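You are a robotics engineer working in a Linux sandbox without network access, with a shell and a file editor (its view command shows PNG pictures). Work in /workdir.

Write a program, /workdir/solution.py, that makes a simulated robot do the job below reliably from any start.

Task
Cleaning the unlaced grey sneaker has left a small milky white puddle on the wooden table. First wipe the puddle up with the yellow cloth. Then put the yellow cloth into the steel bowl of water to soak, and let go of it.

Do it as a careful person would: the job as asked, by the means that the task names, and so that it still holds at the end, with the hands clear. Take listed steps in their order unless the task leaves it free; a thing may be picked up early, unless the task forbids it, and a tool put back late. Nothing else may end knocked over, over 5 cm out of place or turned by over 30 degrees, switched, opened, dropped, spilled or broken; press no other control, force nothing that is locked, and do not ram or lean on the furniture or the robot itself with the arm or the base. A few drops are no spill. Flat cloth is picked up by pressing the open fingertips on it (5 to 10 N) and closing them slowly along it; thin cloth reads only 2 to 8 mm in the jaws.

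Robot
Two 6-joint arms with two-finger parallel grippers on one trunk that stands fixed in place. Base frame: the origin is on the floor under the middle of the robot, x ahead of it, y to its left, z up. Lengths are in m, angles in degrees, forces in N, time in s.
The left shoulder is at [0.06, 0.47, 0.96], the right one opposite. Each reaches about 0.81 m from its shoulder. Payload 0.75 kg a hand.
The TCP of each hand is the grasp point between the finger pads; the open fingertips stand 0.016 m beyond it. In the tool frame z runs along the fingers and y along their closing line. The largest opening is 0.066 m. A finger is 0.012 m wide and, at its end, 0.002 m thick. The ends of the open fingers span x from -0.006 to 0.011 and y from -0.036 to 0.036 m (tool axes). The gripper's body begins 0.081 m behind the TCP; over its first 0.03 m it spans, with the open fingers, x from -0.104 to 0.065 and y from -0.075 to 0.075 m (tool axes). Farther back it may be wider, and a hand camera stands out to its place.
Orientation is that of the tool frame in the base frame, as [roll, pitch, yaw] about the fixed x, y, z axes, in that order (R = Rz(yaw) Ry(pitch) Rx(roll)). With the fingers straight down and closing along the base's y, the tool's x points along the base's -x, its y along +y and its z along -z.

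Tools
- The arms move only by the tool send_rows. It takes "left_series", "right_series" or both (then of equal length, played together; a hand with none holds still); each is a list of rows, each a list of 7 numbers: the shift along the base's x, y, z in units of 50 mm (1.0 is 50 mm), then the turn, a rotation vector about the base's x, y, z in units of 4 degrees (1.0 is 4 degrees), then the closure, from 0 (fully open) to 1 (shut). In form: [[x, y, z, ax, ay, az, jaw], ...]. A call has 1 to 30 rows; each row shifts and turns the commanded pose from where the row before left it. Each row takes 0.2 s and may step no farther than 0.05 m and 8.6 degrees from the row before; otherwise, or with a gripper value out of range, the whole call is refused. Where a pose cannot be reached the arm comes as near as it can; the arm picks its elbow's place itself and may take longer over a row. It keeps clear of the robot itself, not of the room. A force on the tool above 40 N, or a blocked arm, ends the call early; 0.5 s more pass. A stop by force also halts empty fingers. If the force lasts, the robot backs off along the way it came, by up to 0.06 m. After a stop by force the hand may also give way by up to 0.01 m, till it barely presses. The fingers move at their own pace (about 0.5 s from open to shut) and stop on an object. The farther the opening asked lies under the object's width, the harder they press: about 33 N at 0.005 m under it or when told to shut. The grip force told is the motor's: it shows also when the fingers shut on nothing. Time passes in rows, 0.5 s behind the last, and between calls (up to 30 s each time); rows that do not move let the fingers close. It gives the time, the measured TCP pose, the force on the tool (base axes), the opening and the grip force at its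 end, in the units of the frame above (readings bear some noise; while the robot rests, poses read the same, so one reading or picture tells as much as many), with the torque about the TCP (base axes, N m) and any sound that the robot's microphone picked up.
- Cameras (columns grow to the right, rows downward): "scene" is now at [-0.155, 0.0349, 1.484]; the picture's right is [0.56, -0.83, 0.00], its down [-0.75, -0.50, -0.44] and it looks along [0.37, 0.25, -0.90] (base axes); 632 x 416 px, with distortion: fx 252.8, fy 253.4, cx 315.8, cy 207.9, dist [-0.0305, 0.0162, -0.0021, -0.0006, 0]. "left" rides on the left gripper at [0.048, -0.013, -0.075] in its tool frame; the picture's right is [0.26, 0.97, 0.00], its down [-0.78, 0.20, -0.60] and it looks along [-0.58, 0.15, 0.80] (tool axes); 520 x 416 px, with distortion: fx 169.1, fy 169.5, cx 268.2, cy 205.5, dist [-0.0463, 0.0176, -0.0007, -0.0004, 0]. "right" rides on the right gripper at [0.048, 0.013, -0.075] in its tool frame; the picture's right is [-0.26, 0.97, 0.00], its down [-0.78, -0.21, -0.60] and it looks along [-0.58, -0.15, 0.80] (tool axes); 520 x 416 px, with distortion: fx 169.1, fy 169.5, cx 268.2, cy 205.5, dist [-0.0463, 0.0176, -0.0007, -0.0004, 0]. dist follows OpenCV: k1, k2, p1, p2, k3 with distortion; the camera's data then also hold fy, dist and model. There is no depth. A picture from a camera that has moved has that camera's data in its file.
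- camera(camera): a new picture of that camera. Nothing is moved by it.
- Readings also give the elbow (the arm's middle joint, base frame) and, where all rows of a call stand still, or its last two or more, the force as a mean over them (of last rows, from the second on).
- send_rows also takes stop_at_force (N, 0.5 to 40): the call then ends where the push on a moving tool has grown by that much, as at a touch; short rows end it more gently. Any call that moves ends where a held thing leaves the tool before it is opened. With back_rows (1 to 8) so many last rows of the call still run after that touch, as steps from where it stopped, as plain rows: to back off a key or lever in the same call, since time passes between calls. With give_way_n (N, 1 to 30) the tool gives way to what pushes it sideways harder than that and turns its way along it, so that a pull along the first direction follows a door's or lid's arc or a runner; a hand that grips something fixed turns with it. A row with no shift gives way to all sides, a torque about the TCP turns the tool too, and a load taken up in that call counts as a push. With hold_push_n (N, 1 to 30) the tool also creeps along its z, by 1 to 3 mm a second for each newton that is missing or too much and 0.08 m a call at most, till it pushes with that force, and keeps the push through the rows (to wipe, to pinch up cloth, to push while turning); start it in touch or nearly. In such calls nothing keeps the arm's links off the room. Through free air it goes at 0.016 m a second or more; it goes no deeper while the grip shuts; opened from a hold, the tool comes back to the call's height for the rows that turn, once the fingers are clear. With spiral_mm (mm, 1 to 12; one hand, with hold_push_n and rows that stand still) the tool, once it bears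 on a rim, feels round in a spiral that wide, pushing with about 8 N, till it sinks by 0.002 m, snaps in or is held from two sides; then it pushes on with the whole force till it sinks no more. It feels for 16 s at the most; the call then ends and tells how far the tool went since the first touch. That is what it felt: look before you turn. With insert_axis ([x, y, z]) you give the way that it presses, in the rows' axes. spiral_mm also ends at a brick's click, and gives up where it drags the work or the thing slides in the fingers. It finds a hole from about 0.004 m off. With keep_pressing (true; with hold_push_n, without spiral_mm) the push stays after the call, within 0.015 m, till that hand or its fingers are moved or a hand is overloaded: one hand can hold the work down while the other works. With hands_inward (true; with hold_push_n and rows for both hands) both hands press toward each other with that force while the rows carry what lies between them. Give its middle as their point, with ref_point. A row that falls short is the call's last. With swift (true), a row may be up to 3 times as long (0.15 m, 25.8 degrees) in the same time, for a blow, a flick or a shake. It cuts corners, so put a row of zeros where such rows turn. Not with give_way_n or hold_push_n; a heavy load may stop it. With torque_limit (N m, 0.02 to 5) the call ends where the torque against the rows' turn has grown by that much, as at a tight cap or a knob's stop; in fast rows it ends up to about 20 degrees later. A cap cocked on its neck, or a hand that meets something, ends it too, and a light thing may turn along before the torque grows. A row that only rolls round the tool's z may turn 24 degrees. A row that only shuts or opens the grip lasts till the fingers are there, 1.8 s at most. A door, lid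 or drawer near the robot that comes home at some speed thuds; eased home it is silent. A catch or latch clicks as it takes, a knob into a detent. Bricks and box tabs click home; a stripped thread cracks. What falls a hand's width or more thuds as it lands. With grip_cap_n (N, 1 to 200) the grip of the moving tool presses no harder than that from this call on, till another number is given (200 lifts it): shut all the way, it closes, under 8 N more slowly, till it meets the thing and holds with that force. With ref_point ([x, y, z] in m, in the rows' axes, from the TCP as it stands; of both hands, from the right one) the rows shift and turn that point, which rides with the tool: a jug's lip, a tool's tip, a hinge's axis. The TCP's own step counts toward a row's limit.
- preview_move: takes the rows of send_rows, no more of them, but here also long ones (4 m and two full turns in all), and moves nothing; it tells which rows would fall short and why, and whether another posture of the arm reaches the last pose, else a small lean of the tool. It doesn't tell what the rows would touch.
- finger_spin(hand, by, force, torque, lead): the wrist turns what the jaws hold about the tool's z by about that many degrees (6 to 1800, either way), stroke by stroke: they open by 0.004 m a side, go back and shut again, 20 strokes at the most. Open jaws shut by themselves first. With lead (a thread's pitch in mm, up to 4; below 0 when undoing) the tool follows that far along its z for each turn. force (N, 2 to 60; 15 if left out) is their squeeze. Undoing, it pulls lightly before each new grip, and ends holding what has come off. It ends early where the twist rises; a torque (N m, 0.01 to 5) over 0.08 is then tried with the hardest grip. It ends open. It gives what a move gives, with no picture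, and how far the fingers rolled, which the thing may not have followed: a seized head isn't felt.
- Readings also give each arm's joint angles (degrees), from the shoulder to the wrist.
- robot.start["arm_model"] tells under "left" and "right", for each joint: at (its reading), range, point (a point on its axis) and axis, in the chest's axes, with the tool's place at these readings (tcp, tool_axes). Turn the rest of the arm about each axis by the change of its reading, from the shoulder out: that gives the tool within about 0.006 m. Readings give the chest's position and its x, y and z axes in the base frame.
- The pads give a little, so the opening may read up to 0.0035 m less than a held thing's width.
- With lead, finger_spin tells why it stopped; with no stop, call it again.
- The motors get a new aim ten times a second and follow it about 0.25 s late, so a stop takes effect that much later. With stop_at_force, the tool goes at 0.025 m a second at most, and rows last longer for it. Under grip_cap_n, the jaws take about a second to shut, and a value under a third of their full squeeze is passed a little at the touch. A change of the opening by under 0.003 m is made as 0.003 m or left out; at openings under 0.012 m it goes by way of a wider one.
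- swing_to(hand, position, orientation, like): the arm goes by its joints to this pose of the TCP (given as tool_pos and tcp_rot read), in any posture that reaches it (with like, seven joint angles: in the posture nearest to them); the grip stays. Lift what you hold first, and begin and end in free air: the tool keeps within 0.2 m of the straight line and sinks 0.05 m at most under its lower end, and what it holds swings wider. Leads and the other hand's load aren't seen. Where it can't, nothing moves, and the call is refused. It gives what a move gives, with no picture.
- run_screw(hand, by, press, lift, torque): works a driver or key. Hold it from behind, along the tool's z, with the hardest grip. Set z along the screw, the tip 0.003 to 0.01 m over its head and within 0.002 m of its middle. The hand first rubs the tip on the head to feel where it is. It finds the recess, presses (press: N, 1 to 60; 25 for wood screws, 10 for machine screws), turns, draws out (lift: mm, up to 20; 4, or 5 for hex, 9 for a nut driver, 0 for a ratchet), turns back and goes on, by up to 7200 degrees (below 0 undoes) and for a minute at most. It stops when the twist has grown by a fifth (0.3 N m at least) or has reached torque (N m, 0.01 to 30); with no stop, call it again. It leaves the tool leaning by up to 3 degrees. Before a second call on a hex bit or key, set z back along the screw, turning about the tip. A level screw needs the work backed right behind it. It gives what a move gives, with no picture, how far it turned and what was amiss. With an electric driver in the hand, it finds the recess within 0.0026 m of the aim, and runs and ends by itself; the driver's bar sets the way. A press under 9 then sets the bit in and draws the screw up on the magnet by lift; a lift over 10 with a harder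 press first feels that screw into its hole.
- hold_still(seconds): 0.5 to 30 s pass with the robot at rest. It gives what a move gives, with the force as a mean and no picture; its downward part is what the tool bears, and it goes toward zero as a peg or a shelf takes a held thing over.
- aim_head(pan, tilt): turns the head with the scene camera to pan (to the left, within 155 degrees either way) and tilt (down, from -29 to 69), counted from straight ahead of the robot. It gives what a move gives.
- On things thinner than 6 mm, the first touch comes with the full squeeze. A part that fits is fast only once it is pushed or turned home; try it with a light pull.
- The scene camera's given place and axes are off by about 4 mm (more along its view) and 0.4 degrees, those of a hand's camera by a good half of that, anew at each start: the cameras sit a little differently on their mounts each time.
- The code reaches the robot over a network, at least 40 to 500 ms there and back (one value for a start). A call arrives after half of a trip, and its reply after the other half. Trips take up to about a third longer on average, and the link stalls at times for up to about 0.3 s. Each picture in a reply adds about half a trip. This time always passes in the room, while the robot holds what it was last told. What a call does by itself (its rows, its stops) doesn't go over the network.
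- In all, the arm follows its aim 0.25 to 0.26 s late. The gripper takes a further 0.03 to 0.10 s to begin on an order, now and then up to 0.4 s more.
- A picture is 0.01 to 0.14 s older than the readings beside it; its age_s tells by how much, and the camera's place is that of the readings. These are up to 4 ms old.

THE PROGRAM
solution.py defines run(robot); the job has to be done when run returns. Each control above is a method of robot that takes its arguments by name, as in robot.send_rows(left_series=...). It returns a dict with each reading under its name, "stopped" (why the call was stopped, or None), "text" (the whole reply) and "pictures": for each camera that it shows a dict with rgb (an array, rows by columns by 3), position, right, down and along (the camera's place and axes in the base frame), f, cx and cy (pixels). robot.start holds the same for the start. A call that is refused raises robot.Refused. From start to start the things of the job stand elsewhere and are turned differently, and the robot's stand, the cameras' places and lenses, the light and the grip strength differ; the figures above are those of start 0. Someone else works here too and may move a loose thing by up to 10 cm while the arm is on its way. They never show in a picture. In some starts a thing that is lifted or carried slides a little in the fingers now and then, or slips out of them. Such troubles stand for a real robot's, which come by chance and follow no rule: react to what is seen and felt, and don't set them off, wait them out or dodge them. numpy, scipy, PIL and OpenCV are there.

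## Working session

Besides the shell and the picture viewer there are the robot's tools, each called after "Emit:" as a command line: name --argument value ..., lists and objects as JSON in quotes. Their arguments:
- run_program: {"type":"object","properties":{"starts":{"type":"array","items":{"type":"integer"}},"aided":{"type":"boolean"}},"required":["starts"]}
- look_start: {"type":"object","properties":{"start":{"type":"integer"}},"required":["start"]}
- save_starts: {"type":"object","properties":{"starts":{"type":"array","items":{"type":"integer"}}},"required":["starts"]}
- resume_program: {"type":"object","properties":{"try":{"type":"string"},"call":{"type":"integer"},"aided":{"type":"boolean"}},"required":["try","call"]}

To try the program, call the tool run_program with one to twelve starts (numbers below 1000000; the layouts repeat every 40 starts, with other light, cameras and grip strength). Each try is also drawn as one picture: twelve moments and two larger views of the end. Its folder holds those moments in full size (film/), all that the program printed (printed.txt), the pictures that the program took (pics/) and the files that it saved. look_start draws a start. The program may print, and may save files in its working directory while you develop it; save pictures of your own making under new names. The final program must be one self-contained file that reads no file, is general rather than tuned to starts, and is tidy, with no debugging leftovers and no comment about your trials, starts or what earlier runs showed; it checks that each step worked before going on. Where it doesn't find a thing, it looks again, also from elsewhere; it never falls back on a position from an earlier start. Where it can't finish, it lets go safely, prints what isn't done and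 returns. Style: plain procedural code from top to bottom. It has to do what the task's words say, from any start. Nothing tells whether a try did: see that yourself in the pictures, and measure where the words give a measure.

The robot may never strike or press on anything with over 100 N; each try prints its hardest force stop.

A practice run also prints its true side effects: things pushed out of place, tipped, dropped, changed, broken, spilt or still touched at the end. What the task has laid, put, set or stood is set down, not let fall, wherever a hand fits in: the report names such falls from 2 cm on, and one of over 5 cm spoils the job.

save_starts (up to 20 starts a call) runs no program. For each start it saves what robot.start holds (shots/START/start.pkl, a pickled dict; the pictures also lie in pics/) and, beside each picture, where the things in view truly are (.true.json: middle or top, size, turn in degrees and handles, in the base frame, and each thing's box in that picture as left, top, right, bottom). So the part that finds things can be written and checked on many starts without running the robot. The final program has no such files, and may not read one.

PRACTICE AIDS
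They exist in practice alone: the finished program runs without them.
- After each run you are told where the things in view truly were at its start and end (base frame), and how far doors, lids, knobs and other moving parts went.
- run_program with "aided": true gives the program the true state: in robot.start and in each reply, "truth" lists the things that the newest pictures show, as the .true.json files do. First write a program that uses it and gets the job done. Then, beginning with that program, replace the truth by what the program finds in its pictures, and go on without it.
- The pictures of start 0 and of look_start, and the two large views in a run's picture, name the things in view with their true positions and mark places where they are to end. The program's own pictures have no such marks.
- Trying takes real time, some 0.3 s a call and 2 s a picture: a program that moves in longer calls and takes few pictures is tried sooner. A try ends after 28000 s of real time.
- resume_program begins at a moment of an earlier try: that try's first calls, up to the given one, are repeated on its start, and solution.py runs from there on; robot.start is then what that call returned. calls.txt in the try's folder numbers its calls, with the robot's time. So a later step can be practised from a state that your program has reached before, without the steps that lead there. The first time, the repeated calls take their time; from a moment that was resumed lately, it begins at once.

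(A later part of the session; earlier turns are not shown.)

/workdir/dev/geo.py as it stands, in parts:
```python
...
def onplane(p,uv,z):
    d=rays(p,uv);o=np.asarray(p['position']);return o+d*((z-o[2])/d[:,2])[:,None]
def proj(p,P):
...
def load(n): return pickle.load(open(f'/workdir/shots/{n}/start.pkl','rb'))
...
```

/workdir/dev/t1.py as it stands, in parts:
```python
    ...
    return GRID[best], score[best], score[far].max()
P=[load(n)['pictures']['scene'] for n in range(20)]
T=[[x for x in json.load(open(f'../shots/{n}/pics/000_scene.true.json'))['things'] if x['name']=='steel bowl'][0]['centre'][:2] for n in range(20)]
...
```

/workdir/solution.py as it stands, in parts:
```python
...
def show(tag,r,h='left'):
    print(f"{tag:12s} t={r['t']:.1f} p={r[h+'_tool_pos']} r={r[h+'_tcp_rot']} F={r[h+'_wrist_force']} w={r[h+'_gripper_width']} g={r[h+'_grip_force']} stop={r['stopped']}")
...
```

View /workdir/dev/a.png

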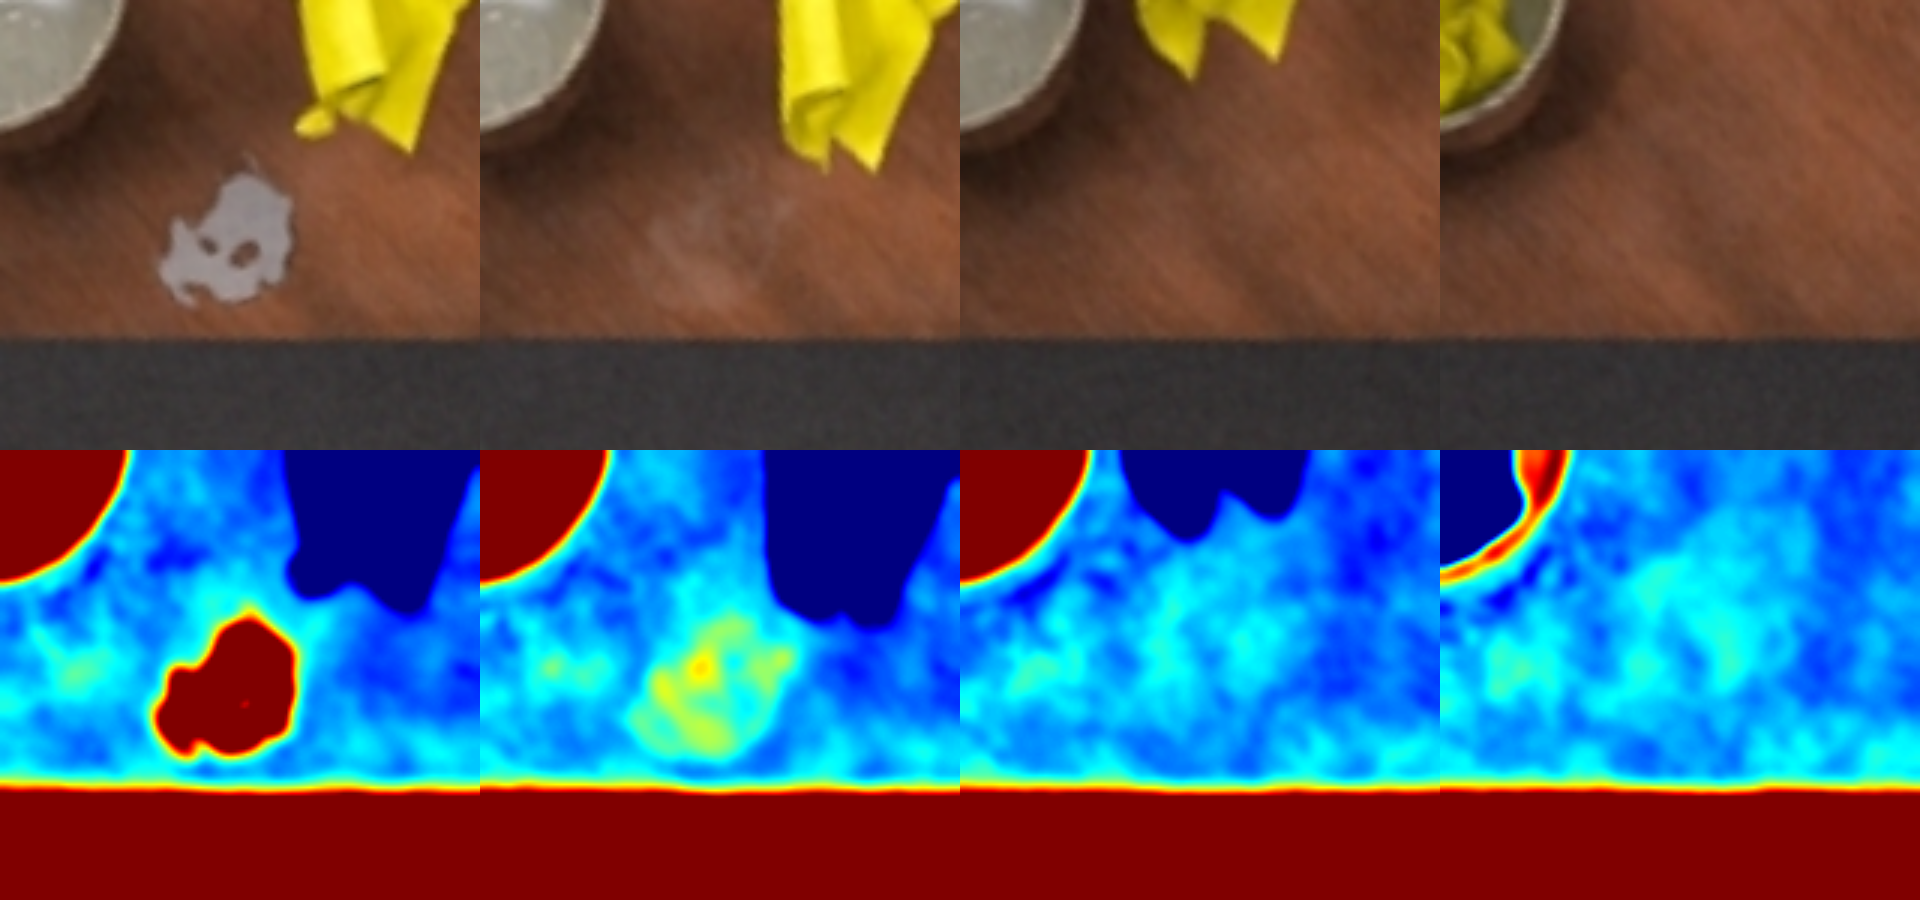

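```bash
cd /workdir && cat > dev/main.py <<'E'
"""Wipe the puddle up with the yellow cloth, then leave the cloth in the bowl of water.

The left hand does the work. Pictures are redrawn as plan views on a level grid, so that
sizes and places can be read from them in metres.
"""
import cv2
import numpy as np
from scipy import ndimage
from scipy.spatial.transform import Rotation

# The room and the robot (m, base frame).
TABLE_Z = 0.75
BOWL_R, RIM_Z = 0.094, TABLE_Z + 0.087
DECK_X, DECK_Z = 0.18, 0.833            # front edge and top of the plate that bears the arms
SHOULDER = np.array([0.06, 0.47, 0.96])
WRIST_REACH, WRIST_TO_TCP, TCP_TO_TIP = 0.55, 0.2, 0.016
RIGHT_REST = np.array([0.38, -0.45, 1.05])

# Heights of the TCP.
TOUCH_Z = TABLE_Z + TCP_TO_TIP
HOVER_Z = TABLE_Z + 0.19
LOOK_Z = TABLE_Z + 0.30
RELEASE_Z = RIM_Z - 0.027

OPEN, AJAR, SHUT = 0.0, 0.35, 1.0

CELL = 0.002
GRID = np.stack(np.meshgrid(np.arange(0.10, 0.80, CELL), np.arange(-0.35, 0.80, CELL),
                            indexing="ij"), axis=-1)


# ---------------------------------------------------------------- seeing

def length(vectors):
    return np.linalg.norm(vectors, axis=-1)


def unit(vector):
    return vector / max(length(vector), 1e-9)


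def take_picture(robot, camera="scene"):
    return robot.camera(camera=camera)["pictures"][camera]


def colour_at(pic, points):
    """The picture's colours at a 2-d array of points in the room; black where out of view."""
    axes = np.array([pic["right"], pic["down"], pic["along"]])
    seen = (points - pic["position"]) @ axes.T
    depth = np.maximum(seen[..., 2], 1e-3)
    x, y = seen[..., 0] / depth, seen[..., 1] / depth
    r2 = x * x + y * y
    k1, k2, p1, p2, k3 = pic["dist"]
    radial = 1 + r2 * (k1 + r2 * (k2 + r2 * k3))
    u = pic["cx"] + pic["f"] * (x * radial + 2 * p1 * x * y + p2 * (r2 + 2 * x * x))
    v = pic["cy"] + pic["fy"] * (y * radial + 2 * p2 * x * y + p1 * (r2 + 2 * y * y))
    pixels = np.where((r2 < 6)[..., None], np.dstack([u, v]), -10).astype(np.float32)
    return cv2.remap(np.ascontiguousarray(pic["rgb"]), pixels, None, cv2.INTER_LINEAR)


def plan_view(pic, height):
    return colour_at(pic, np.dstack([GRID, np.full(GRID.shape[:2], height)]))


def sight_lines(pic, height):
    """Where the line of sight to each cell of the table passes this height."""
    eye = np.asarray(pic["position"])
    return GRID + (eye[:2] - GRID) * (height - TABLE_Z) / (eye[2] - TABLE_Z)


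def hsv_within(rgb, low, high):
    return cv2.inRange(cv2.cvtColor(rgb, cv2.COLOR_RGB2HSV), low, high) > 0


def is_yellow(rgb):
    return hsv_within(rgb, (23, 160, 80), (36, 255, 255))


def is_wood(rgb):
    return hsv_within(rgb, (2, 76, 30), (17, 255, 255))


def is_pale(rgb):
    return hsv_within(rgb, (0, 0, 95), (180, 70, 255))


def area(mask):
    return mask.sum() * CELL ** 2


def grown(mask, by):
    return cv2.distanceTransform((~mask).astype(np.uint8), cv2.DIST_L2, 5) * CELL <= by


def patches(mask, least_area):
    """The connected parts of a mask, largest first."""
    labels, _ = ndimage.label(mask)
    areas = np.bincount(labels.ravel())[1:] * CELL ** 2
    return [labels == i + 1 for i in np.argsort(-areas) if areas[i] >= least_area]


def find_cloth(pic):
    """The cells that the yellow cloth covers, or None."""
    found = patches(is_yellow(plan_view(pic, TABLE_Z + 0.02)), 0.001)
    return found[0] if found else None


def find_bowl(pic):
    """The middle of the bowl, or None: its rim is a circle with steel inside and wood outside."""
    view = plan_view(pic, RIM_Z)
    steel = (view[..., 1] > 0.82 * view[..., 0]) & (view[..., 1] > 75) & ~is_yellow(view)
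    votes = steel.astype(np.float32) - (is_wood(view) & ~steel)
    half = int((BOWL_R + 0.012) / CELL)
    inward = BOWL_R - np.hypot(*np.mgrid[-half:half + 1, -half:half + 1]) * CELL
    ring = np.sign(inward) * ((abs(inward) > 0.002) & (abs(inward) < 0.010))
    fit = cv2.filter2D(votes, -1, ring / abs(ring).sum(), borderType=cv2.BORDER_CONSTANT)
    return GRID[np.unravel_index(fit.argmax(), fit.shape)] if fit.max() > 0.45 else None


def table_in_sight(pic, bowl):
    """The cells of the table that neither the robot's deck nor the bowl hides."""
    return ((sight_lines(pic, DECK_Z)[..., 0] > DECK_X + 0.018)
            & (length(sight_lines(pic, RIM_Z) - bowl) > BOWL_R + 0.012))


def find_puddle(pic, bowl):
    """The cells of the puddle, or None: a small, evenly pale patch with wood all round it."""
    view = plan_view(pic, TABLE_Z)
    wood, free = is_wood(view), table_in_sight(pic, bowl) & ~is_yellow(view)
    pale = is_pale(view) & (length(sight_lines(pic, RIM_Z) - bowl) > BOWL_R + 0.004)
    best, best_score = None, 0.6
    for patch in patches(ndimage.binary_opening(pale, iterations=3), 0.001):
        around = grown(patch, 0.016) & ~grown(patch, 0.006) & free
        if area(patch) > 0.02 or length(GRID[patch].mean(0) - SHOULDER[:2]) > 0.65:
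            continue
        core = view[ndimage.binary_erosion(patch, iterations=2)].astype(float)
        if area(around) > 0.0008:
            score = wood[around].mean() - 3 * core[:, 1].std() / core[:, 1].mean()
            if score > best_score:
                best, best_score = patch, score
    return best


def find_smears(pic, puddle, bowl):
    """The cells in and round the puddle that are still milky, or None if they can't be seen."""
    view = plan_view(pic, TABLE_Z)
    covered = is_yellow(view) | hsv_within(view, (0, 0, 0), (180, 60, 85))
    table = table_in_sight(pic, bowl)
    bare = table & ~grown(covered, 0.008)
    if area(puddle & bare) < 0.9 * area(puddle & table):
        return None
    smooth = cv2.GaussianBlur(view.astype(np.float32), (0, 0), 1.5)
    whiteness = smooth[..., 2] / (smooth[..., 0] + 1)
    of_wood = np.median(whiteness[bare & grown(puddle, 0.08) & ~grown(puddle, 0.01)])
    return bare & grown(puddle, 0.06) & (whiteness > of_wood + 0.08)


def cloth_and_rim(pic, bowl):
    """The areas of cloth that show inside and outside the bowl's rim."""
    yellow = ndimage.binary_opening(is_yellow(plan_view(pic, RIM_Z)))
    inside = length(GRID - bowl) < BOWL_R + 0.005
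    return area(yellow & inside), area(yellow & ~inside)


def hanging_length(pic, tcp):
    """At most how far the cloth hangs below the TCP; 0 if none hangs there."""
    across = unit(np.cross(tcp - pic["position"], [0, 0, 1]))
    drop, side = np.meshgrid(np.arange(0, 0.4, CELL), np.arange(-0.15, 0.15, CELL), indexing="ij")
    points = tcp + side[..., None] * across - drop[..., None] * [0, 0, 1]
    for patch in patches(is_yellow(colour_at(pic, points)), 0.001):
        if np.hypot(drop, side)[patch].min() < 0.035:
            return drop[patch].max()
    return 0.0


# ---------------------------------------------------------------- planning

def tool_turn(yaw, lean=(0, 0)):
    """Fingers down, turned by yaw, the wrist leaning along the level vector lean (degrees)."""
    return (Rotation.from_rotvec([-lean[1], lean[0], 0], degrees=True)
            * Rotation.from_euler("xyz", [180, 0, 180 + yaw], degrees=True))


def in_reach(tcp, turn):
    return length(tcp - turn.apply([0, 0, WRIST_TO_TCP]) - SHOULDER) < WRIST_REACH


def upright_turn(tcp, yaw):
    """The most upright turn of the tool with which the arm reaches this place with ease."""
    inward = unit(SHOULDER[:2] - tcp[:2])
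    turns = [tool_turn(yaw, lean * inward) for lean in range(0, 43, 3)]
    return next((turn for turn in turns if in_reach(tcp, turn)), turns[-1])


def gripper_outline(opening):
    """Points on the gripper's outside, in tool axes from the fingertips."""
    fingers = [(x, side * (opening / 2 + 0.003 + 0.023 * t), -0.061 * t)
               for t in (0, 0.5, 1) for x in (-0.006 - 0.019 * t, 0.011 + 0.019 * t)
               for side in (-1, 1)]
    rail = [(x, y, -0.089) for x in (-0.022, 0.022) for y in np.linspace(-0.075, 0.075, 7)]
    cameras = [(x, y, z) for x, z in ((0.052, -0.088), (0.065, -0.1), (-0.1, -0.108), (-0.115, -0.129))
               for y in (-0.022, 0.022)]
    return np.array(fingers + rail + cameras)


def clearance(spots, turn, opening, bowl):
    """The gripper's distance from deck and bowl with its tips on each spot of the table."""
    outline = turn.apply(gripper_outline(opening))
    xy, z = spots[:, None] + outline[:, :2], TABLE_Z + outline[:, 2]
    deck = np.hypot(np.maximum(xy[..., 0] - DECK_X, 0), np.maximum(z - DECK_Z, 0))
    rim = np.hypot(np.maximum(length(xy - bowl) - BOWL_R - 0.006, 0), np.maximum(z - RIM_Z, 0))
    return np.minimum(deck, rim).min(axis=1)


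def tcp_over(spots, turn):
    """The TCP's places that put the fingertips on these spots of the table."""
    return np.insert(spots, 2, TABLE_Z, axis=-1) - turn.apply([0, 0, TCP_TO_TIP])


def fit_gripper(targets, spots, turns, opening, bowl):
    """Of (turn, cost) pairs, the turn that gets nearest to the targets, and the TCP's places."""
    best, least = None, np.inf
    for turn, cost in turns:
        free = spots[(clearance(spots, turn, opening, bowl) > 0.016)
                     & in_reach(tcp_over(spots, turn), turn)]
        if len(free):
            misses = length(targets[:, None] - free)
            cost += misses.min(axis=1).mean()
            if cost < least:
                best, least = (turn, tcp_over(free[misses.argmin(axis=1)], turn)), cost
    if best is None:
        raise InterruptedError("the gripper has no room there")
    return best


def plan_pinch(cloth, bowl):
    """A turn and a place for pinching the cloth near its middle, both fingertips level."""
    middle = GRID[cloth].mean(axis=0)
    depth = ndimage.distance_transform_edt(cloth) * CELL
    spots = GRID[::2, ::2][depth[::2, ::2] >= min(0.015, depth.max() / 2)]
    outward = middle - SHOULDER[:2]
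    turns = []
    for twist in (0, -30, 30, -60, 60, 90):
        yaw = np.arctan2(outward[1], outward[0]) + np.radians(twist)
        ahead = np.array([np.cos(yaw), np.sin(yaw)])
        turns += [(tool_turn(np.degrees(yaw), lean * ahead), 6e-4 * abs(lean) + 5e-5 * abs(twist))
                  for lean in range(-42, 25, 6)]
    turn, places = fit_gripper(middle[None], spots, turns, 0.066, bowl)
    return turn, places[0]


def plan_wipe(wet, bowl):
    """A turn and a path of the TCP that circles over the wet cells, clear of deck and bowl."""
    low, high = GRID[wet].min(axis=0), GRID[wet].max(axis=0)
    middle, radius = (low + high) / 2, np.clip((high - low).max() / 2, 0.03, 0.06)
    laps = np.linspace(0, 7, 89)
    radii = radius * np.interp(laps, [0, 0.5, 2, 3.5, 5, 6.3, 7], [0, 1, 1, 0.35, 1, 1, 0])
    targets = middle + radii[:, None] * np.c_[np.cos(2 * np.pi * laps), np.sin(2 * np.pi * laps)]
    spots = GRID[::2, ::2][length(GRID[::2, ::2] - middle) < radius + 0.05]
    turns = [(tool_turn(yaw, (ahead, left)), 1.5e-4 * np.hypot(ahead, left) + 2e-5 * abs(yaw))
             for yaw in (-60, -30, 0, 30) for ahead in (0, 10, 20) for left in (-25, -12, 0, 12)]
    return fit_gripper(targets, spots, turns, 0.004, bowl)


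# ---------------------------------------------------------------- moving

def tcp_now(job):
    return np.array(job["reading"]["left_tool_pos"])


def turn_now(job):
    return Rotation.from_euler("xyz", job["reading"]["left_tcp_rot"], degrees=True)


def yaw_of(turn):
    ahead = turn.apply([-1, 0, 0])
    return np.degrees(np.arctan2(ahead[1], ahead[0]))


def row(jaw, shift=(0, 0, 0), spin=(0, 0, 0)):
    return [float(v) for v in (*np.divide(shift, 0.05), *np.divide(spin, 4), jaw)]


def play(robot, job, rows, **options):
    """Send rows to the left hand. A call that is stopped interrupts the step under way."""
    for first in range(0, len(rows), 30):
        job["reading"] = robot.send_rows(left_series=rows[first:first + 30], **options)
        if job["reading"]["stopped"]:
            raise InterruptedError(job["reading"]["stopped"])


def move(robot, job, goal, turn=None, step=0.03):
    """Go straight to the goal; with no turn given, as upright as the arm's reach allows."""
    goal = np.asarray(goal, float)
    if turn is None:
        turn = upright_turn(goal, yaw_of(turn_now(job)))
    shift, spin = goal - tcp_now(job), (turn * turn_now(job).inv()).as_rotvec(degrees=True)
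    count = int(max(length(shift) / step, length(spin) / 7)) + 1
    play(robot, job, [row(job["jaw"], shift / count, spin / count)] * count)


def rise(robot, job, height):
    if tcp_now(job)[2] < height - 0.02:
        move(robot, job, [*tcp_now(job)[:2], height], step=0.025)


def set_jaw(robot, job, jaw, count, **options):
    rows = [row(value) for value in np.linspace(job["jaw"], jaw, count + 1)[1:]]
    job["jaw"] = jaw
    play(robot, job, rows, **options)


def press_down(robot, job, force, below):
    """Creep down till the fingertips bear on the table through the cloth."""
    for _ in range(3):
        play(robot, job, [row(job["jaw"])] * 7, hold_push_n=force)
        if tcp_now(job)[2] < below:
            return
    raise InterruptedError("the fingers don't get down to the table")


def park_right_hand(robot, job):
    shift = RIGHT_REST - job["reading"]["right_tool_pos"]
    if length(shift) > 0.08:
        count = int(length(shift) / 0.045) + 1
        job["reading"] = robot.send_rows(right_series=[row(OPEN, shift / count)] * count)
    if length(RIGHT_REST - job["reading"]["right_tool_pos"]) > 0.1:
        raise InterruptedError("the right hand doesn't get out of the way")


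# ---------------------------------------------------------------- the steps

def views(robot, job):
    """Pictures from the head: first as things stand, then with the hand and the head moved."""
    yield take_picture(robot)
    for place, pan, tilt in (((0.40, 0.16), 20, 55), ((0.33, 0.10), 5, 45), ((0.30, 0.55), 30, 60)):
        rise(robot, job, HOVER_Z)
        move(robot, job, [*place, LOOK_Z + 0.03])
        robot.aim_head(pan=pan, tilt=tilt)
        yield take_picture(robot)


def look_for(robot, job, name, find):
    """Look till the bowl and the named thing both show. Gives the picture and the thing."""
    for pic in views(robot, job):
        bowl = find_bowl(pic)
        if bowl is not None:
            job["bowl"] = bowl
            found = find(pic)
            if found is not None:
                return pic, found
    raise InterruptedError(f"can't see {name}")


def bowl_has_moved(job, pic):
    bowl = find_bowl(pic)
    if bowl is None or length(bowl - job["bowl"]) < 0.012:
        return False
    job["bowl"] = bowl
    return True


def holds_cloth(robot, job):
    """Whether the fingers feel the cloth or, failing that, it is seen hanging from them."""
    if job["jaw"] != SHUT:
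        return False
    if job["reading"]["left_gripper_width"] > 0.001:
        return True
    rise(robot, job, HOVER_Z + 0.05)
    return hanging_length(take_picture(robot), tcp_now(job)) > 0


def pick_up_cloth(robot, job):
    rise(robot, job, HOVER_Z)
    job["jaw"] = OPEN
    pic, cloth = look_for(robot, job, "the yellow cloth", find_cloth)
    turn, place = plan_pinch(cloth, job["bowl"])
    above = np.array([*place[:2], HOVER_Z])
    move(robot, job, above, upright_turn(above, yaw_of(turn)), step=0.04)
    move(robot, job, place + [0, 0, 0.07], turn)
    pic = take_picture(robot)
    still = find_cloth(pic)
    if bowl_has_moved(job, pic) or still is None or area(still & ~grown(cloth, 0.01)) > 0.05 * area(cloth):
        raise InterruptedError("the cloth or the bowl has moved")
    move(robot, job, place + [0, 0, 0.012], turn, step=0.015)
    press_down(robot, job, 5, below=place[2] + 0.015)
    set_jaw(robot, job, SHUT, 8, hold_push_n=5)
    rise(robot, job, HOVER_Z)


def wipe_puddle(robot, job):
    turn, path = plan_wipe(job["wet"], job["bowl"])
    free_side = unit(unit(path[0, :2] - job["bowl"]) + [1, 0])
    rise(robot, job, HOVER_Z)
    move(robot, job, [*(path[0, :2] + 0.06 * free_side), HOVER_Z], tool_turn(yaw_of(turn)))
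    if bowl_has_moved(job, take_picture(robot)):
        raise InterruptedError("the bowl has moved")
    move(robot, job, path[0] + [*(0.03 * free_side), 0.06], turn, step=0.02)
    move(robot, job, path[0] + [0, 0, 0.015], turn, step=0.015)
    press_down(robot, job, 3, below=path[0, 2] + 0.025)
    play(robot, job, [row(SHUT, shift) for shift in np.diff(path, axis=0)], hold_push_n=3)
    move(robot, job, [*(path[-1, :2] + 0.04 * free_side), HOVER_Z], turn, step=0.025)


def check_table(robot, job):
    """Hold the cloth beyond the puddle and note what is left of it."""
    middle = GRID[job["puddle"]].mean(axis=0)
    move(robot, job, [*(middle + [0.09, -0.03]), LOOK_Z - 0.02])
    _, job["wet"] = look_for(robot, job, "the wiped place",
                             lambda pic: find_smears(pic, job["puddle"], job["bowl"]))
    job["wiped"] = area(job["wet"]) < 1e-4


def put_cloth_in_bowl(robot, job):
    rise(robot, job, LOOK_Z - 0.02)
    pic, _ = look_for(robot, job, "the bowl", find_bowl)
    height = RIM_Z + np.clip(hanging_length(pic, tcp_now(job)), 0.18, 0.3)
    rise(robot, job, height)
    move(robot, job, [*job["bowl"], height], step=0.02)
    move(robot, job, [*job["bowl"], height - 0.02])
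    if bowl_has_moved(job, take_picture(robot)):
        raise InterruptedError("the bowl has moved")
    move(robot, job, [*job["bowl"], RIM_Z + 0.05], step=0.015)
    if bowl_has_moved(job, take_picture(robot)):
        raise InterruptedError("the bowl has moved")
    move(robot, job, [*job["bowl"], RELEASE_Z], step=0.012)
    set_jaw(robot, job, AJAR, 2)
    rise(robot, job, LOOK_Z)


def cloth_is_in_bowl(robot, job):
    rise(robot, job, LOOK_Z)
    pic, _ = look_for(robot, job, "the yellow cloth", find_cloth)
    inside, outside = cloth_and_rim(pic, job["bowl"])
    return inside > 0.003 and outside < 0.1 * inside


def let_go_safely(robot, job):
    """Lay a cloth that is still held on the table, and lift the hand clear."""
    if holds_cloth(robot, job):
        turn, path = plan_wipe(job["puddle"], job["bowl"])
        rise(robot, job, HOVER_Z)
        move(robot, job, [*path[0, :2], tcp_now(job)[2]])
        move(robot, job, path[0] + [0, 0, 0.03], turn, step=0.02)
        set_jaw(robot, job, AJAR, 2)
    rise(robot, job, LOOK_Z)


def run(robot):
    job = {"reading": robot.start, "jaw": OPEN, "wiped": False}
    try:
        park_right_hand(robot, job)
        robot.aim_head(pan=20, tilt=52)
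        _, job["puddle"] = look_for(robot, job, "the puddle", lambda pic: find_puddle(pic, job["bowl"]))
    except (InterruptedError, robot.Refused) as trouble:
        print(f"Not done: the puddle isn't wiped and the cloth isn't in the bowl ({trouble}).")
        return
    job["wet"] = job["puddle"]

    # Each pass checks how things stand and takes the step that is due.
    for _ in range(14):
        try:
            if not holds_cloth(robot, job):
                if job["wiped"] and cloth_is_in_bowl(robot, job):
                    print("Done: the puddle is wiped up and the cloth is soaking in the bowl.")
                    return
                pick_up_cloth(robot, job)
            elif not job["wiped"]:
                wipe_puddle(robot, job)
                check_table(robot, job)
            else:
                put_cloth_in_bowl(robot, job)
        except (InterruptedError, robot.Refused) as trouble:
            print(f"Trying again: {trouble}")

    try:
        let_go_safely(robot, job)
    except (InterruptedError, robot.Refused) as trouble:
        print(f"Couldn't get clear: {trouble}")
    print("Not done:", "" if job["wiped"] else "the puddle isn't all wiped up and",
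          "the cloth isn't in the bowl.")
E
cat > dev/hook.py <<'E'


# ---- development logging
_run = run
def _wrap(name, fmt):
    f = globals().get(name)
    if f is None: return
    def g(*a, **k):
        out = f(*a, **k)
        print('   ', name, '->', fmt(out))
        return out
    globals()[name] = g
_m = lambda m: None if m is None else (round(area(m)*1e4,1), GRID[m].mean(0).round(3).tolist() if m.any() else '')
for _n in ('find_cloth','find_puddle','find_smears'): _wrap(_n, _m)
for _n in ('find_bowl','cloth_and_rim','hanging_length','holds_cloth','cloth_is_in_bowl'): _wrap(_n, lambda o: None if o is None else np.round(np.array(o,float),4).tolist())
_wrap('fit_gripper', lambda o: (round(yaw_of(o[0])), (-o[0].apply([0,0,1])).round(2).tolist(), o[1].min(0).round(3).tolist(), o[1].max(0).round(3).tolist()))
class _Log:
    def __init__(s, r): s.r=r; s.start=r.start; s.Refused=r.Refused; s.n=0
    def __getattr__(s, name):
        def f(**k):
            import sys
            r = getattr(s.r, name)(**k); s.n+=1
            fr=sys._getframe(1); who=[]
            while fr and fr.f_code.co_name not in ('run',): who.append(fr.f_code.co_name); fr=fr.f_back
            who='<'.join(w for w in who if w not in('play','take_picture','g'))
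            if name=='send_rows':
                print(f"{s.n} {who} t={r['t']:.1f} p={r['left_tool_pos']} r={r['left_tcp_rot']} F={r['left_wrist_force']} w={r['left_gripper_width']} g={r['left_grip_force']} j5={r['left_joint angles'][5]}", r['stopped'] or '', [l for l in r['text'].splitlines() if not l.startswith(('t:','left','right_','chest','head'))] or '')
            else:
                print(s.n, who, name, k)
                for x in r.get('truth') or []:
                    if name=='camera' and (x['name']=='steel bowl' or x['name']=='microfibre cloth' and x['lies_open']!=0.44): print('      TRUE',x['name'],x['centre'],x.get('corners',''),x.get('top_z',''),x.get('own_corners',''))
            return r
        return f
def run(robot):
    L=_Log(robot)
    _run(L)
    p=take_picture(L,'left'); b=find_bowl(p)
    if b is not None: cloth_and_rim(p,b)
E
cat dev/main.py dev/hook.py > solution.py
cd dev; cat > t2.py <<'E'
from geo import load
from main import *
import time
for n in range(20):
    p=load(n)['pictures']['scene'];t=time.time()
    b=find_bowl(p);c=find_cloth(p);w=find_puddle(p,b);t1=time.time()
    tu,pl=plan_pinch(c,b);t2=time.time();tw,path=plan_wipe(w,b);t3=time.time()
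    print(n,b.round(3),GRID[w].mean(0).round(3),'pinch',round(yaw_of(tu)),(-tu.apply([0,0,1])).round(2),pl.round(3),'wipe',round(yaw_of(tw)),(-tw.apply([0,0,1])).round(2),path.min(0).round(3),path.max(0).round(3),length(np.diff(path,axis=0)).max().round(3),np.round([t1-t,t2-t1,t3-t2],2))
E
python3 t2.py
```

```text
0 [0.386 0.332] [0.275 0.192] pinch -53 [-0. -0.  1.] [0.376 0.05  0.766] wipe 30 [ 0. -0.  1.] [0.252 0.15  0.766] [0.316 0.238 0.766] 0.029 [0.11 0.09 0.13]
1 [0.388 0.334] [0.284 0.194] pinch -52 [-0. -0.  1.] [0.388 0.05  0.766] wipe 30 [ 0. -0.  1.] [0.252 0.158 0.766] [0.32  0.242 0.766] 0.024 [0.1  0.09 0.12]
2 [0.406 0.35 ] [0.279 0.186] pinch -53 [-0. -0.  1.] [0.384 0.042 0.766] wipe 30 [ 0. -0.  1.] [0.252 0.142 0.766] [0.328 0.234 0.766] 0.025 [0.09 0.09 0.15]
3 [0.364 0.388] [0.249 0.227] pinch -53 [-0. -0.  1.] [0.348 0.082 0.766] wipe 30 [ 0.17 -0.21  0.96] [0.239 0.187 0.765] [0.299 0.263 0.765] 0.024 [0.09 0.09 0.11]
4 [0.356 0.354] [0.253 0.225] pinch -53 [-0. -0.  1.] [0.352 0.082 0.766] wipe 2 [ 0.17 -0.42  0.89] [0.247 0.179 0.764] [0.303 0.251 0.764] 0.032 [0.09 0.09 0.1 ]
5 [0.394 0.332] [0.279 0.192] pinch -53 [-0. -0.  1.] [0.38  0.05  0.766] wipe 30 [ 0. -0.  1.] [0.252 0.15  0.766] [0.32  0.238 0.766] 0.029 [0.1  0.09 0.13]
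6 [0.342 0.356] [0.25  0.225] pinch -53 [-0. -0.  1.] [0.352 0.082 0.766] wipe 29 [ 0.17 -0.42  0.89] [0.247 0.183 0.764] [0.295 0.247 0.764] 0.027 [0.11 0.09 0.09]
7 [0.414 0.362] [0.286 0.198] pinch -51 [-0. -0.  1.] [0.392 0.054 0.766] wipe 30 [ 0. -0.  1.] [0.252 0.154 0.766] [0.336 0.246 0.766] 0.025 [0.09 0.09 0.17]
8 [0.342 0.358] [0.254 0.226] pinch -53 [-0. -0.  1.] [0.356 0.082 0.766] wipe 29 [ 0.17 -0.42  0.89] [0.247 0.183 0.764] [0.303 0.251 0.764] 0.03 [0.09 0.1  0.1 ]
9 [0.41  0.348] [0.288 0.196] pinch -51 [-0. -0.  1.] [0.396 0.054 0.766] wipe 30 [ 0. -0.  1.] [0.252 0.158 0.766] [0.336 0.242 0.766] 0.023 [0.09 0.1  0.14]
10 [0.372 0.374] [0.252 0.229] pinch -53 [-0. -0.  1.] [0.352 0.086 0.766] wipe 30 [ 0.17 -0.21  0.96] [0.239 0.187 0.765] [0.299 0.251 0.765] 0.04 [0.1  0.04 0.11]
11 [0.452 0.326] [0.324 0.167] pinch -50 [-0.13  0.16  0.98] [0.426 0.025 0.766] wipe 30 [ 0. -0.  1.] [0.284 0.126 0.766] [0.372 0.214 0.766] 0.024 [0.09 0.09 0.17]
12 [0.424 0.316] [0.306 0.155] pinch -53 [-0.06  0.08  0.99] [0.403 0.015 0.766] wipe 30 [ 0. -0.  1.] [0.268 0.114 0.766] [0.352 0.202 0.766] 0.029 [0.1  0.07 0.16]
13 [0.338 0.364] [0.252 0.235] pinch -52 [-0. -0.  1.] [0.356 0.09  0.766] wipe 29 [ 0.17 -0.42  0.89] [0.247 0.195 0.764] [0.299 0.255 0.764] 0.027 [0.1  0.1  0.09]
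14 [0.394 0.318] [0.278 0.185] pinch -53 [-0. -0.  1.] [0.38  0.042 0.766] wipe 30 [ 0. -0.  1.] [0.252 0.146 0.766] [0.32  0.23  0.766] 0.029 [0.11 0.09 0.12]
15 [0.362 0.398] [0.249 0.236] pinch -53 [-0. -0.  1.] [0.348 0.094 0.766] wipe 30 [ 0.17 -0.21  0.96] [0.239 0.195 0.765] [0.299 0.271 0.765] 0.023 [0.1  0.09 0.12]
16 [0.348 0.36 ] [0.243 0.227] pinch -54 [-0. -0.  1.] [0.344 0.086 0.766] wipe 2 [ 0.17 -0.42  0.89] [0.247 0.183 0.764] [0.291 0.251 0.764] 0.03 [0.09 0.08 0.09]
17 [0.426 0.3  ] [0.318 0.157] pinch -52 [-0.13  0.16  0.98] [0.422 0.017 0.766] wipe 29 [ 0.   -0.21  0.98] [0.28  0.115 0.766] [0.364 0.199 0.766] 0.026 [0.09 0.09 0.14]
18 [0.408 0.288] [0.321 0.159] pinch -51 [-0.13  0.16  0.98] [0.422 0.017 0.766] wipe 0 [-0.   -0.42  0.91] [0.284 0.115 0.765] [0.364 0.191 0.765] 0.025 [0.1  0.09 0.11]
19 [0.376 0.322] [0.28  0.191] pinch -52 [-0. -0.  1.] [0.384 0.046 0.766] wipe 29 [ 0.   -0.21  0.98] [0.26  0.151 0.766] [0.32  0.231 0.766] 0.031 [0.09 0.09 0.1 ]
```

Emit:
run_program --starts '[13,17,1]' --aided true

```text
start 13: the program ran to its end; ended at 78 s after 34 calls; force stops 0; side effects: none; picture: runs/007_start13/film.png
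truly, at the start (base frame, m): microfibre cloth middle [0.352, 0.082, 0.768], its own corners [[0.213, 0.048, 0.753], [0.313, 0.041, 0.778], [0.458, 0.132, 0.764], [0.329, 0.154, 0.752]], 45% lying open; steel bowl middle [0.333, 0.353, 0.793], turned -134.0 degrees; shoe stacker middle [0.626, 0.139, 0.824], turned -47.0 degrees; unlaced sneaker middle [0.375, 0.63, 0.814], turned 45.0 degrees; laced sneaker middle [0.619, 0.133, 0.805], turned 51.0 degrees; horsehair brush middle [0.508, 0.479, 0.771], turned 1.0 degrees
truly, at the end (base frame, m): microfibre cloth middle [0.341, 0.341, 0.789], its own corners [[0.306, 0.354, 0.756], [0.336, 0.349, 0.784], [0.379, 0.377, 0.766], [0.308, 0.294, 0.786]], 21% lying open; steel bowl middle [0.333, 0.353, 0.793], turned -134.0 degrees; horsehair brush middle [0.508, 0.479, 0.771], turned 1.0 degrees; unlaced sneaker middle [0.375, 0.63, 0.814], turned 45.0 degrees; microfibre cloth middle [0.578, 0.299, 0.762], its own corners [[0.567, 0.213, 0.757], [0.542, 0.352, 0.768], [0.644, 0.398, 0.752], [0.498, 0.345, 0.768]], 44% lying open; shoe stacker middle [0.626, 0.139, 0.824], turned -47.0 degrees; laced sneaker middle [0.619, 0.133, 0.805], turned 51.0 degrees
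length -> 0.176
25 move<put_cloth_in_bowl t=63.2 p=[0.3368, 0.3581, 1.0287] r=[-178.1, -0.3, -150.6] F=[12.5, -5.5, 4.3] w=0.0069 g=6.1 j5=81.6  
26 move<put_cloth_in_bowl t=64.3 p=[0.3344, 0.3633, 1.0027] r=[-178.9, 0.8, -150.5] F=[4.3, -0.4, 5.6] w=0.0069 g=6.1 j5=76.5  
27 put_cloth_in_bowl camera {'camera': 'scene'}
      TRUE microfibre cloth [0.348, 0.356, 0.943] [[0.428, 0.369, 0.927], [0.314, 0.428, 0.909], [0.282, 0.343, 0.888], [0.404, 0.308, 0.978]] 1.006 [[0.316, 0.358, 0.85], [0.329, 0.358, 0.953], [0.385, 0.39, 0.871], [0.308, 0.295, 0.879]]
      TRUE steel bowl [0.333, 0.353, 0.793]   
    find_bowl -> [0.336, 0.362]
28 move<put_cloth_in_bowl t=66.7 p=[0.3358, 0.3631, 0.8905] r=[-179.7, 0.4, -150.6] F=[0.6, 0.3, 5.9] w=0.0069 g=5.8 j5=54.6  
29 put_cloth_in_bowl camera {'camera': 'scene'}
      TRUE microfibre cloth [0.343, 0.35, 0.832] [[0.418, 0.348, 0.843], [0.313, 0.425, 0.799], [0.278, 0.356, 0.783], [0.357, 0.285, 0.842]] 0.893 [[0.306, 0.354, 0.755], [0.326, 0.359, 0.841], [0.376, 0.374, 0.766], [0.303, 0.292, 0.787]]
      TRUE steel bowl [0.333, 0.353, 0.793]   
    find_bowl -> [0.336, 0.362]
30 move<put_cloth_in_bowl t=69.0 p=[0.3376, 0.362, 0.8085] r=[-179.8, -0.1, -150.6] F=[2.4, -1.4, 6.4] w=0.0069 g=5.8 j5=38.0  
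31 set_jaw<put_cloth_in_bowl t=75.0 p=[0.3365, 0.3629, 0.8063] r=[179.8, -0.1, -150.5] F=[-1.0, 1.9, 5.1] w=0.0428 g=0.1 j5=37.9  
32 move<rise<put_cloth_in_bowl t=77.6 p=[0.3353, 0.3617, 1.0382] r=[178.3, -1.2, -150.5] F=[2.8, -0.3, -8.0] w=0.043 g=0.1 j5=86.7  
    holds_cloth -> 0.0
33 views<look_for<cloth_is_in_bowl camera {'camera': 'scene'}
      TRUE microfibre cloth [0.341, 0.341, 0.789] [[0.41, 0.351, 0.808], [0.316, 0.416, 0.783], [0.278, 0.354, 0.772], [0.327, 0.272, 0.82]] 0.841 [[0.306, 0.354, 0.756], [0.336, 0.349, 0.784], [0.379, 0.377, 0.766], [0.308, 0.294, 0.786]]
      TRUE steel bowl [0.333, 0.353, 0.793]   
    find_bowl -> [0.336, 0.362]
    find_cloth -> (np.float64(131.6), [0.381, 0.356])
    cloth_and_rim -> [0.0113, 0.0]
    cloth_is_in_bowl -> 1.0
Done: the puddle is wiped up and the cloth is soaking in the bowl.
34  camera {'camera': 'left'}
      TRUE microfibre cloth [0.341, 0.341, 0.789] [[0.41, 0.351, 0.808], [0.316, 0.416, 0.783], [0.278, 0.354, 0.772], [0.327, 0.272, 0.82]] 0.841 [[0.306, 0.354, 0.756], [0.336, 0.349, 0.784], [0.379, 0.377, 0.766], [0.308, 0.294, 0.786]]
      TRUE steel bowl [0.333, 0.353, 0.793]   
    find_bowl -> [0.322, 0.332]
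    cloth_and_rim -> [0.0113, 0.0]

start 17: the program ran to its end; ended at 70 s after 34 calls; force stops 0; side effects: none; picture: runs/007_start17/film.png
truly, at the start (base frame, m): microfibre cloth middle [0.423, 0.012, 0.768], its own corners [[0.283, -0.023, 0.753], [0.383, -0.03, 0.778], [0.528, 0.062, 0.764], [0.4, 0.084, 0.752]], 45% lying open; steel bowl middle [0.423, 0.297, 0.793], turned -143.0 degrees; unlaced sneaker middle [0.445, 0.559, 0.814], turned 45.0 degrees; horsehair brush middle [0.578, 0.409, 0.771], turned 1.0 degrees; shoelace middle [0.218, 0.62, 0.752]
truly, at the end (base frame, m): microfibre cloth middle [0.429, 0.28, 0.796], its own corners [[0.431, 0.242, 0.771], [0.4, 0.273, 0.758], [0.44, 0.371, 0.802], [0.341, 0.212, 0.833]], 24% lying open; steel bowl middle [0.423, 0.297, 0.793], turned -143.0 degrees; horsehair brush middle [0.578, 0.409, 0.771], turned 1.0 degrees; unlaced sneaker middle [0.445, 0.559, 0.814], turned 45.0 degrees; microfibre cloth middle [0.648, 0.229, 0.762], its own corners [[0.638, 0.143, 0.757], [0.613, 0.282, 0.768], [0.715, 0.327, 0.752], [0.569, 0.274, 0.768]], 44% lying open; shoe stacker middle [0.697, 0.069, 0.824], turned -46.0 degrees; laced sneaker middle [0.69, 0.063, 0.805], turned 51.0 degrees; shoe stacker middle [0.824, 0.391, 0.824], turned -44.0 degrees; bottle cap middle [0.721, 0.624, 0.931], turned -57.0 degrees
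 hanging_length -> 0.176
25 move<put_cloth_in_bowl t=59.7 p=[0.4281, 0.3001, 1.0252] r=[-178.9, -0.7, -150.0] F=[17.1, -8.4, 5.2] w=0.0048 g=33.7 j5=85.3  
26 move<put_cloth_in_bowl t=60.6 p=[0.4255, 0.301, 1.0022] r=[-179.4, 0.1, -150.2] F=[12.2, -4.7, 4.8] w=0.0048 g=32.9 j5=80.8  
27 put_cloth_in_bowl camera {'camera': 'scene'}
      TRUE microfibre cloth [0.431, 0.289, 0.945] [[0.484, 0.369, 0.874], [0.345, 0.247, 0.923], [0.377, 0.204, 0.907], [0.511, 0.33, 0.936]] 1.018 [[0.417, 0.229, 0.874], [0.401, 0.299, 0.905], [0.484, 0.369, 0.874], [0.377, 0.204, 0.907]]
      TRUE steel bowl [0.423, 0.297, 0.793]   
    find_bowl -> [0.424, 0.3]
28 move<put_cloth_in_bowl t=63.2 p=[0.4248, 0.3013, 0.8974] r=[-178.8, 0.9, -150.3] F=[3.4, -1.2, 6.1] w=0.0048 g=33.4 j5=60.9  
29 put_cloth_in_bowl camera {'camera': 'scene'}
      TRUE microfibre cloth [0.428, 0.288, 0.843] [[0.506, 0.33, 0.849], [0.447, 0.373, 0.813], [0.345, 0.242, 0.836], [0.363, 0.2, 0.814]] 0.914 [[0.427, 0.238, 0.777], [0.396, 0.298, 0.803], [0.447, 0.373, 0.813], [0.363, 0.2, 0.814]]
      TRUE steel bowl [0.423, 0.297, 0.793]   
    find_bowl -> [0.424, 0.3]
30 move<put_cloth_in_bowl t=65.7 p=[0.4262, 0.2991, 0.8102] r=[179.7, 0.0, -150.3] F=[4.4, -1.8, 5.5] w=0.0048 g=32.9 j5=49.0  
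31 set_jaw<put_cloth_in_bowl t=67.0 p=[0.4257, 0.2995, 0.8071] r=[179.6, 0.0, -150.3] F=[5.7, -2.3, 5.0] w=0.0428 g=0.1 j5=48.6  
32 move<rise<put_cloth_in_bowl t=69.6 p=[0.4271, 0.298, 1.0334] r=[177.8, -1.2, -150.3] F=[-2.1, 0.8, -8.7] w=0.0428 g=0.0 j5=90.5  
    holds_cloth -> 0.0
33 views<look_for<cloth_is_in_bowl camera {'camera': 'scene'}
      TRUE microfibre cloth [0.429, 0.28, 0.796] [[0.496, 0.329, 0.82], [0.44, 0.371, 0.802], [0.341, 0.212, 0.833], [0.379, 0.212, 0.837]] 0.854 [[0.431, 0.242, 0.771], [0.4, 0.273, 0.758], [0.44, 0.371, 0.802], [0.341, 0.212, 0.833]]
      TRUE steel bowl [0.423, 0.297, 0.793]   
    find_bowl -> [0.426, 0.3]
    find_cloth -> (np.float64(176.4), [0.476, 0.302])
    cloth_and_rim -> [0.014, 0.0006]
    cloth_is_in_bowl -> 1.0
Done: the puddle is wiped up and the cloth is soaking in the bowl.
34  camera {'camera': 'left'}
      TRUE microfibre cloth [0.429, 0.28, 0.796] [[0.496, 0.329, 0.82], [0.44, 0.371, 0.802], [0.341, 0.212, 0.833], [0.379, 0.212, 0.837]] 0.854 [[0.431, 0.242, 0.771], [0.4, 0.273, 0.758], [0.44, 0.371, 0.802], [0.341, 0.212, 0.833]]
      TRUE steel bowl [0.423, 0.297, 0.793]   
    find_bowl -> [0.436, 0.302]
    cloth_and_rim -> [0.0123, 0.0004]

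start 1: the program ran to its end; ended at 66 s after 33 calls; force stops 0; side effects: none; picture: runs/007_start1/film.png
truly, at the start (base frame, m): microfibre cloth middle [0.388, 0.047, 0.768], its own corners [[0.248, 0.012, 0.753], [0.348, 0.005, 0.778], [0.493, 0.097, 0.764], [0.365, 0.119, 0.752]], 45% lying open; steel bowl middle [0.385, 0.33, 0.793], turned -37.0 degrees; unlaced sneaker middle [0.41, 0.594, 0.814], turned 45.0 degrees; horsehair brush middle [0.543, 0.444, 0.771], turned 1.0 degrees; shoelace middle [0.183, 0.656, 0.752]; bottle cap middle [0.686, 0.659, 0.931], turned -57.0 degrees
truly, at the end (base frame, m): microfibre cloth middle [0.394, 0.327, 0.797], its own corners [[0.38, 0.31, 0.756], [0.413, 0.282, 0.778], [0.375, 0.388, 0.775], [0.337, 0.277, 0.806]], 21% lying open; steel bowl middle [0.385, 0.33, 0.793], turned -37.0 degrees; horsehair brush middle [0.543, 0.444, 0.771], turned 1.0 degrees; microfibre cloth middle [0.613, 0.264, 0.762], its own corners [[0.603, 0.178, 0.757], [0.578, 0.317, 0.768], [0.679, 0.362, 0.752], [0.534, 0.31, 0.768]], 44% lying open; unlaced sneaker middle [0.41, 0.594, 0.814], turned 45.0 degrees; shoe stacker middle [0.662, 0.104, 0.824], turned -47.0 degrees; laced sneaker middle [0.654, 0.098, 0.805], turned 51.0 degrees; shoe stacker middle [0.789, 0.426, 0.824], turned -44.0 degrees
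  hanging_length -> 0.224
24 move<put_cloth_in_bowl t=55.8 p=[0.3923, 0.3322, 1.0532] r=[179.8, -1.0, -150.0] F=[13.2, -7.4, 2.5] w=0.0054 g=32.6 j5=89.5  
25 move<put_cloth_in_bowl t=56.6 p=[0.3845, 0.3348, 1.0428] r=[179.6, -0.6, -150.0] F=[14.3, -4.8, 4.7] w=0.0054 g=32.1 j5=87.2  
26 put_cloth_in_bowl camera {'camera': 'scene'}
      TRUE microfibre cloth [0.391, 0.333, 0.988] [[0.432, 0.414, 0.978], [0.298, 0.317, 0.943], [0.322, 0.261, 0.933], [0.469, 0.352, 1.023]] 1.054 [[0.346, 0.293, 0.91], [0.401, 0.299, 0.971], [0.408, 0.405, 0.913], [0.322, 0.261, 0.933]]
      TRUE steel bowl [0.385, 0.33, 0.793]   
    find_bowl -> [0.384, 0.332]
27 move<put_cloth_in_bowl t=59.6 p=[0.3822, 0.3373, 0.8952] r=[-178.7, 1.2, -149.9] F=[2.2, -1.3, 6.5] w=0.0054 g=32.7 j5=56.4  
28 put_cloth_in_bowl camera {'camera': 'scene'}
      TRUE microfibre cloth [0.392, 0.333, 0.84] [[0.424, 0.406, 0.839], [0.318, 0.35, 0.789], [0.333, 0.274, 0.805], [0.467, 0.344, 0.873]] 0.906 [[0.36, 0.294, 0.76], [0.399, 0.294, 0.818], [0.382, 0.395, 0.784], [0.333, 0.274, 0.805]]
      TRUE steel bowl [0.385, 0.33, 0.793]   
    find_bowl -> [0.384, 0.332]
29 move<put_cloth_in_bowl t=61.9 p=[0.3871, 0.3341, 0.8108] r=[-179.9, 0.7, -149.9] F=[3.1, 0.2, 5.9] w=0.0054 g=32.1 j5=43.0  
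30 set_jaw<put_cloth_in_bowl t=63.4 p=[0.3861, 0.334, 0.8091] r=[180.0, 0.3, -149.6] F=[-1.6, -0.8, 4.2] w=0.0434 g=0.1 j5=42.9  
31 move<rise<put_cloth_in_bowl t=66.0 p=[0.3881, 0.3325, 1.0356] r=[178.5, -0.8, -149.5] F=[1.7, 0.1, -8.5] w=0.0434 g=0.0 j5=87.1  
    holds_cloth -> 0.0
32 views<look_for<cloth_is_in_bowl camera {'camera': 'scene'}
      TRUE microfibre cloth [0.394, 0.327, 0.797] [[0.423, 0.4, 0.82], [0.323, 0.356, 0.787], [0.372, 0.255, 0.803], [0.462, 0.328, 0.834]] 0.857 [[0.38, 0.31, 0.756], [0.413, 0.282, 0.778], [0.375, 0.388, 0.775], [0.337, 0.277, 0.806]]
      TRUE steel bowl [0.385, 0.33, 0.793]   
    find_bowl -> [0.386, 0.332]
    find_cloth -> (np.float64(190.2), [0.444, 0.357])
    cloth_and_rim -> [0.0157, 0.0]
    cloth_is_in_bowl -> 1.0
Done: the puddle is wiped up and the cloth is soaking in the bowl.
33  camera {'camera': 'left'}
      TRUE microfibre cloth [0.394, 0.327, 0.797] [[0.423, 0.4, 0.82], [0.323, 0.356, 0.787], [0.372, 0.255, 0.803], [0.462, 0.328, 0.834]] 0.857 [[0.38, 0.31, 0.756], [0.413, 0.282, 0.778], [0.375, 0.388, 0.775], [0.337, 0.277, 0.806]]
      TRUE steel bowl [0.385, 0.33, 0.793]   
    find_bowl -> [0.38, 0.324]
    cloth_and_rim -> [0.0132, 0.0]
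```

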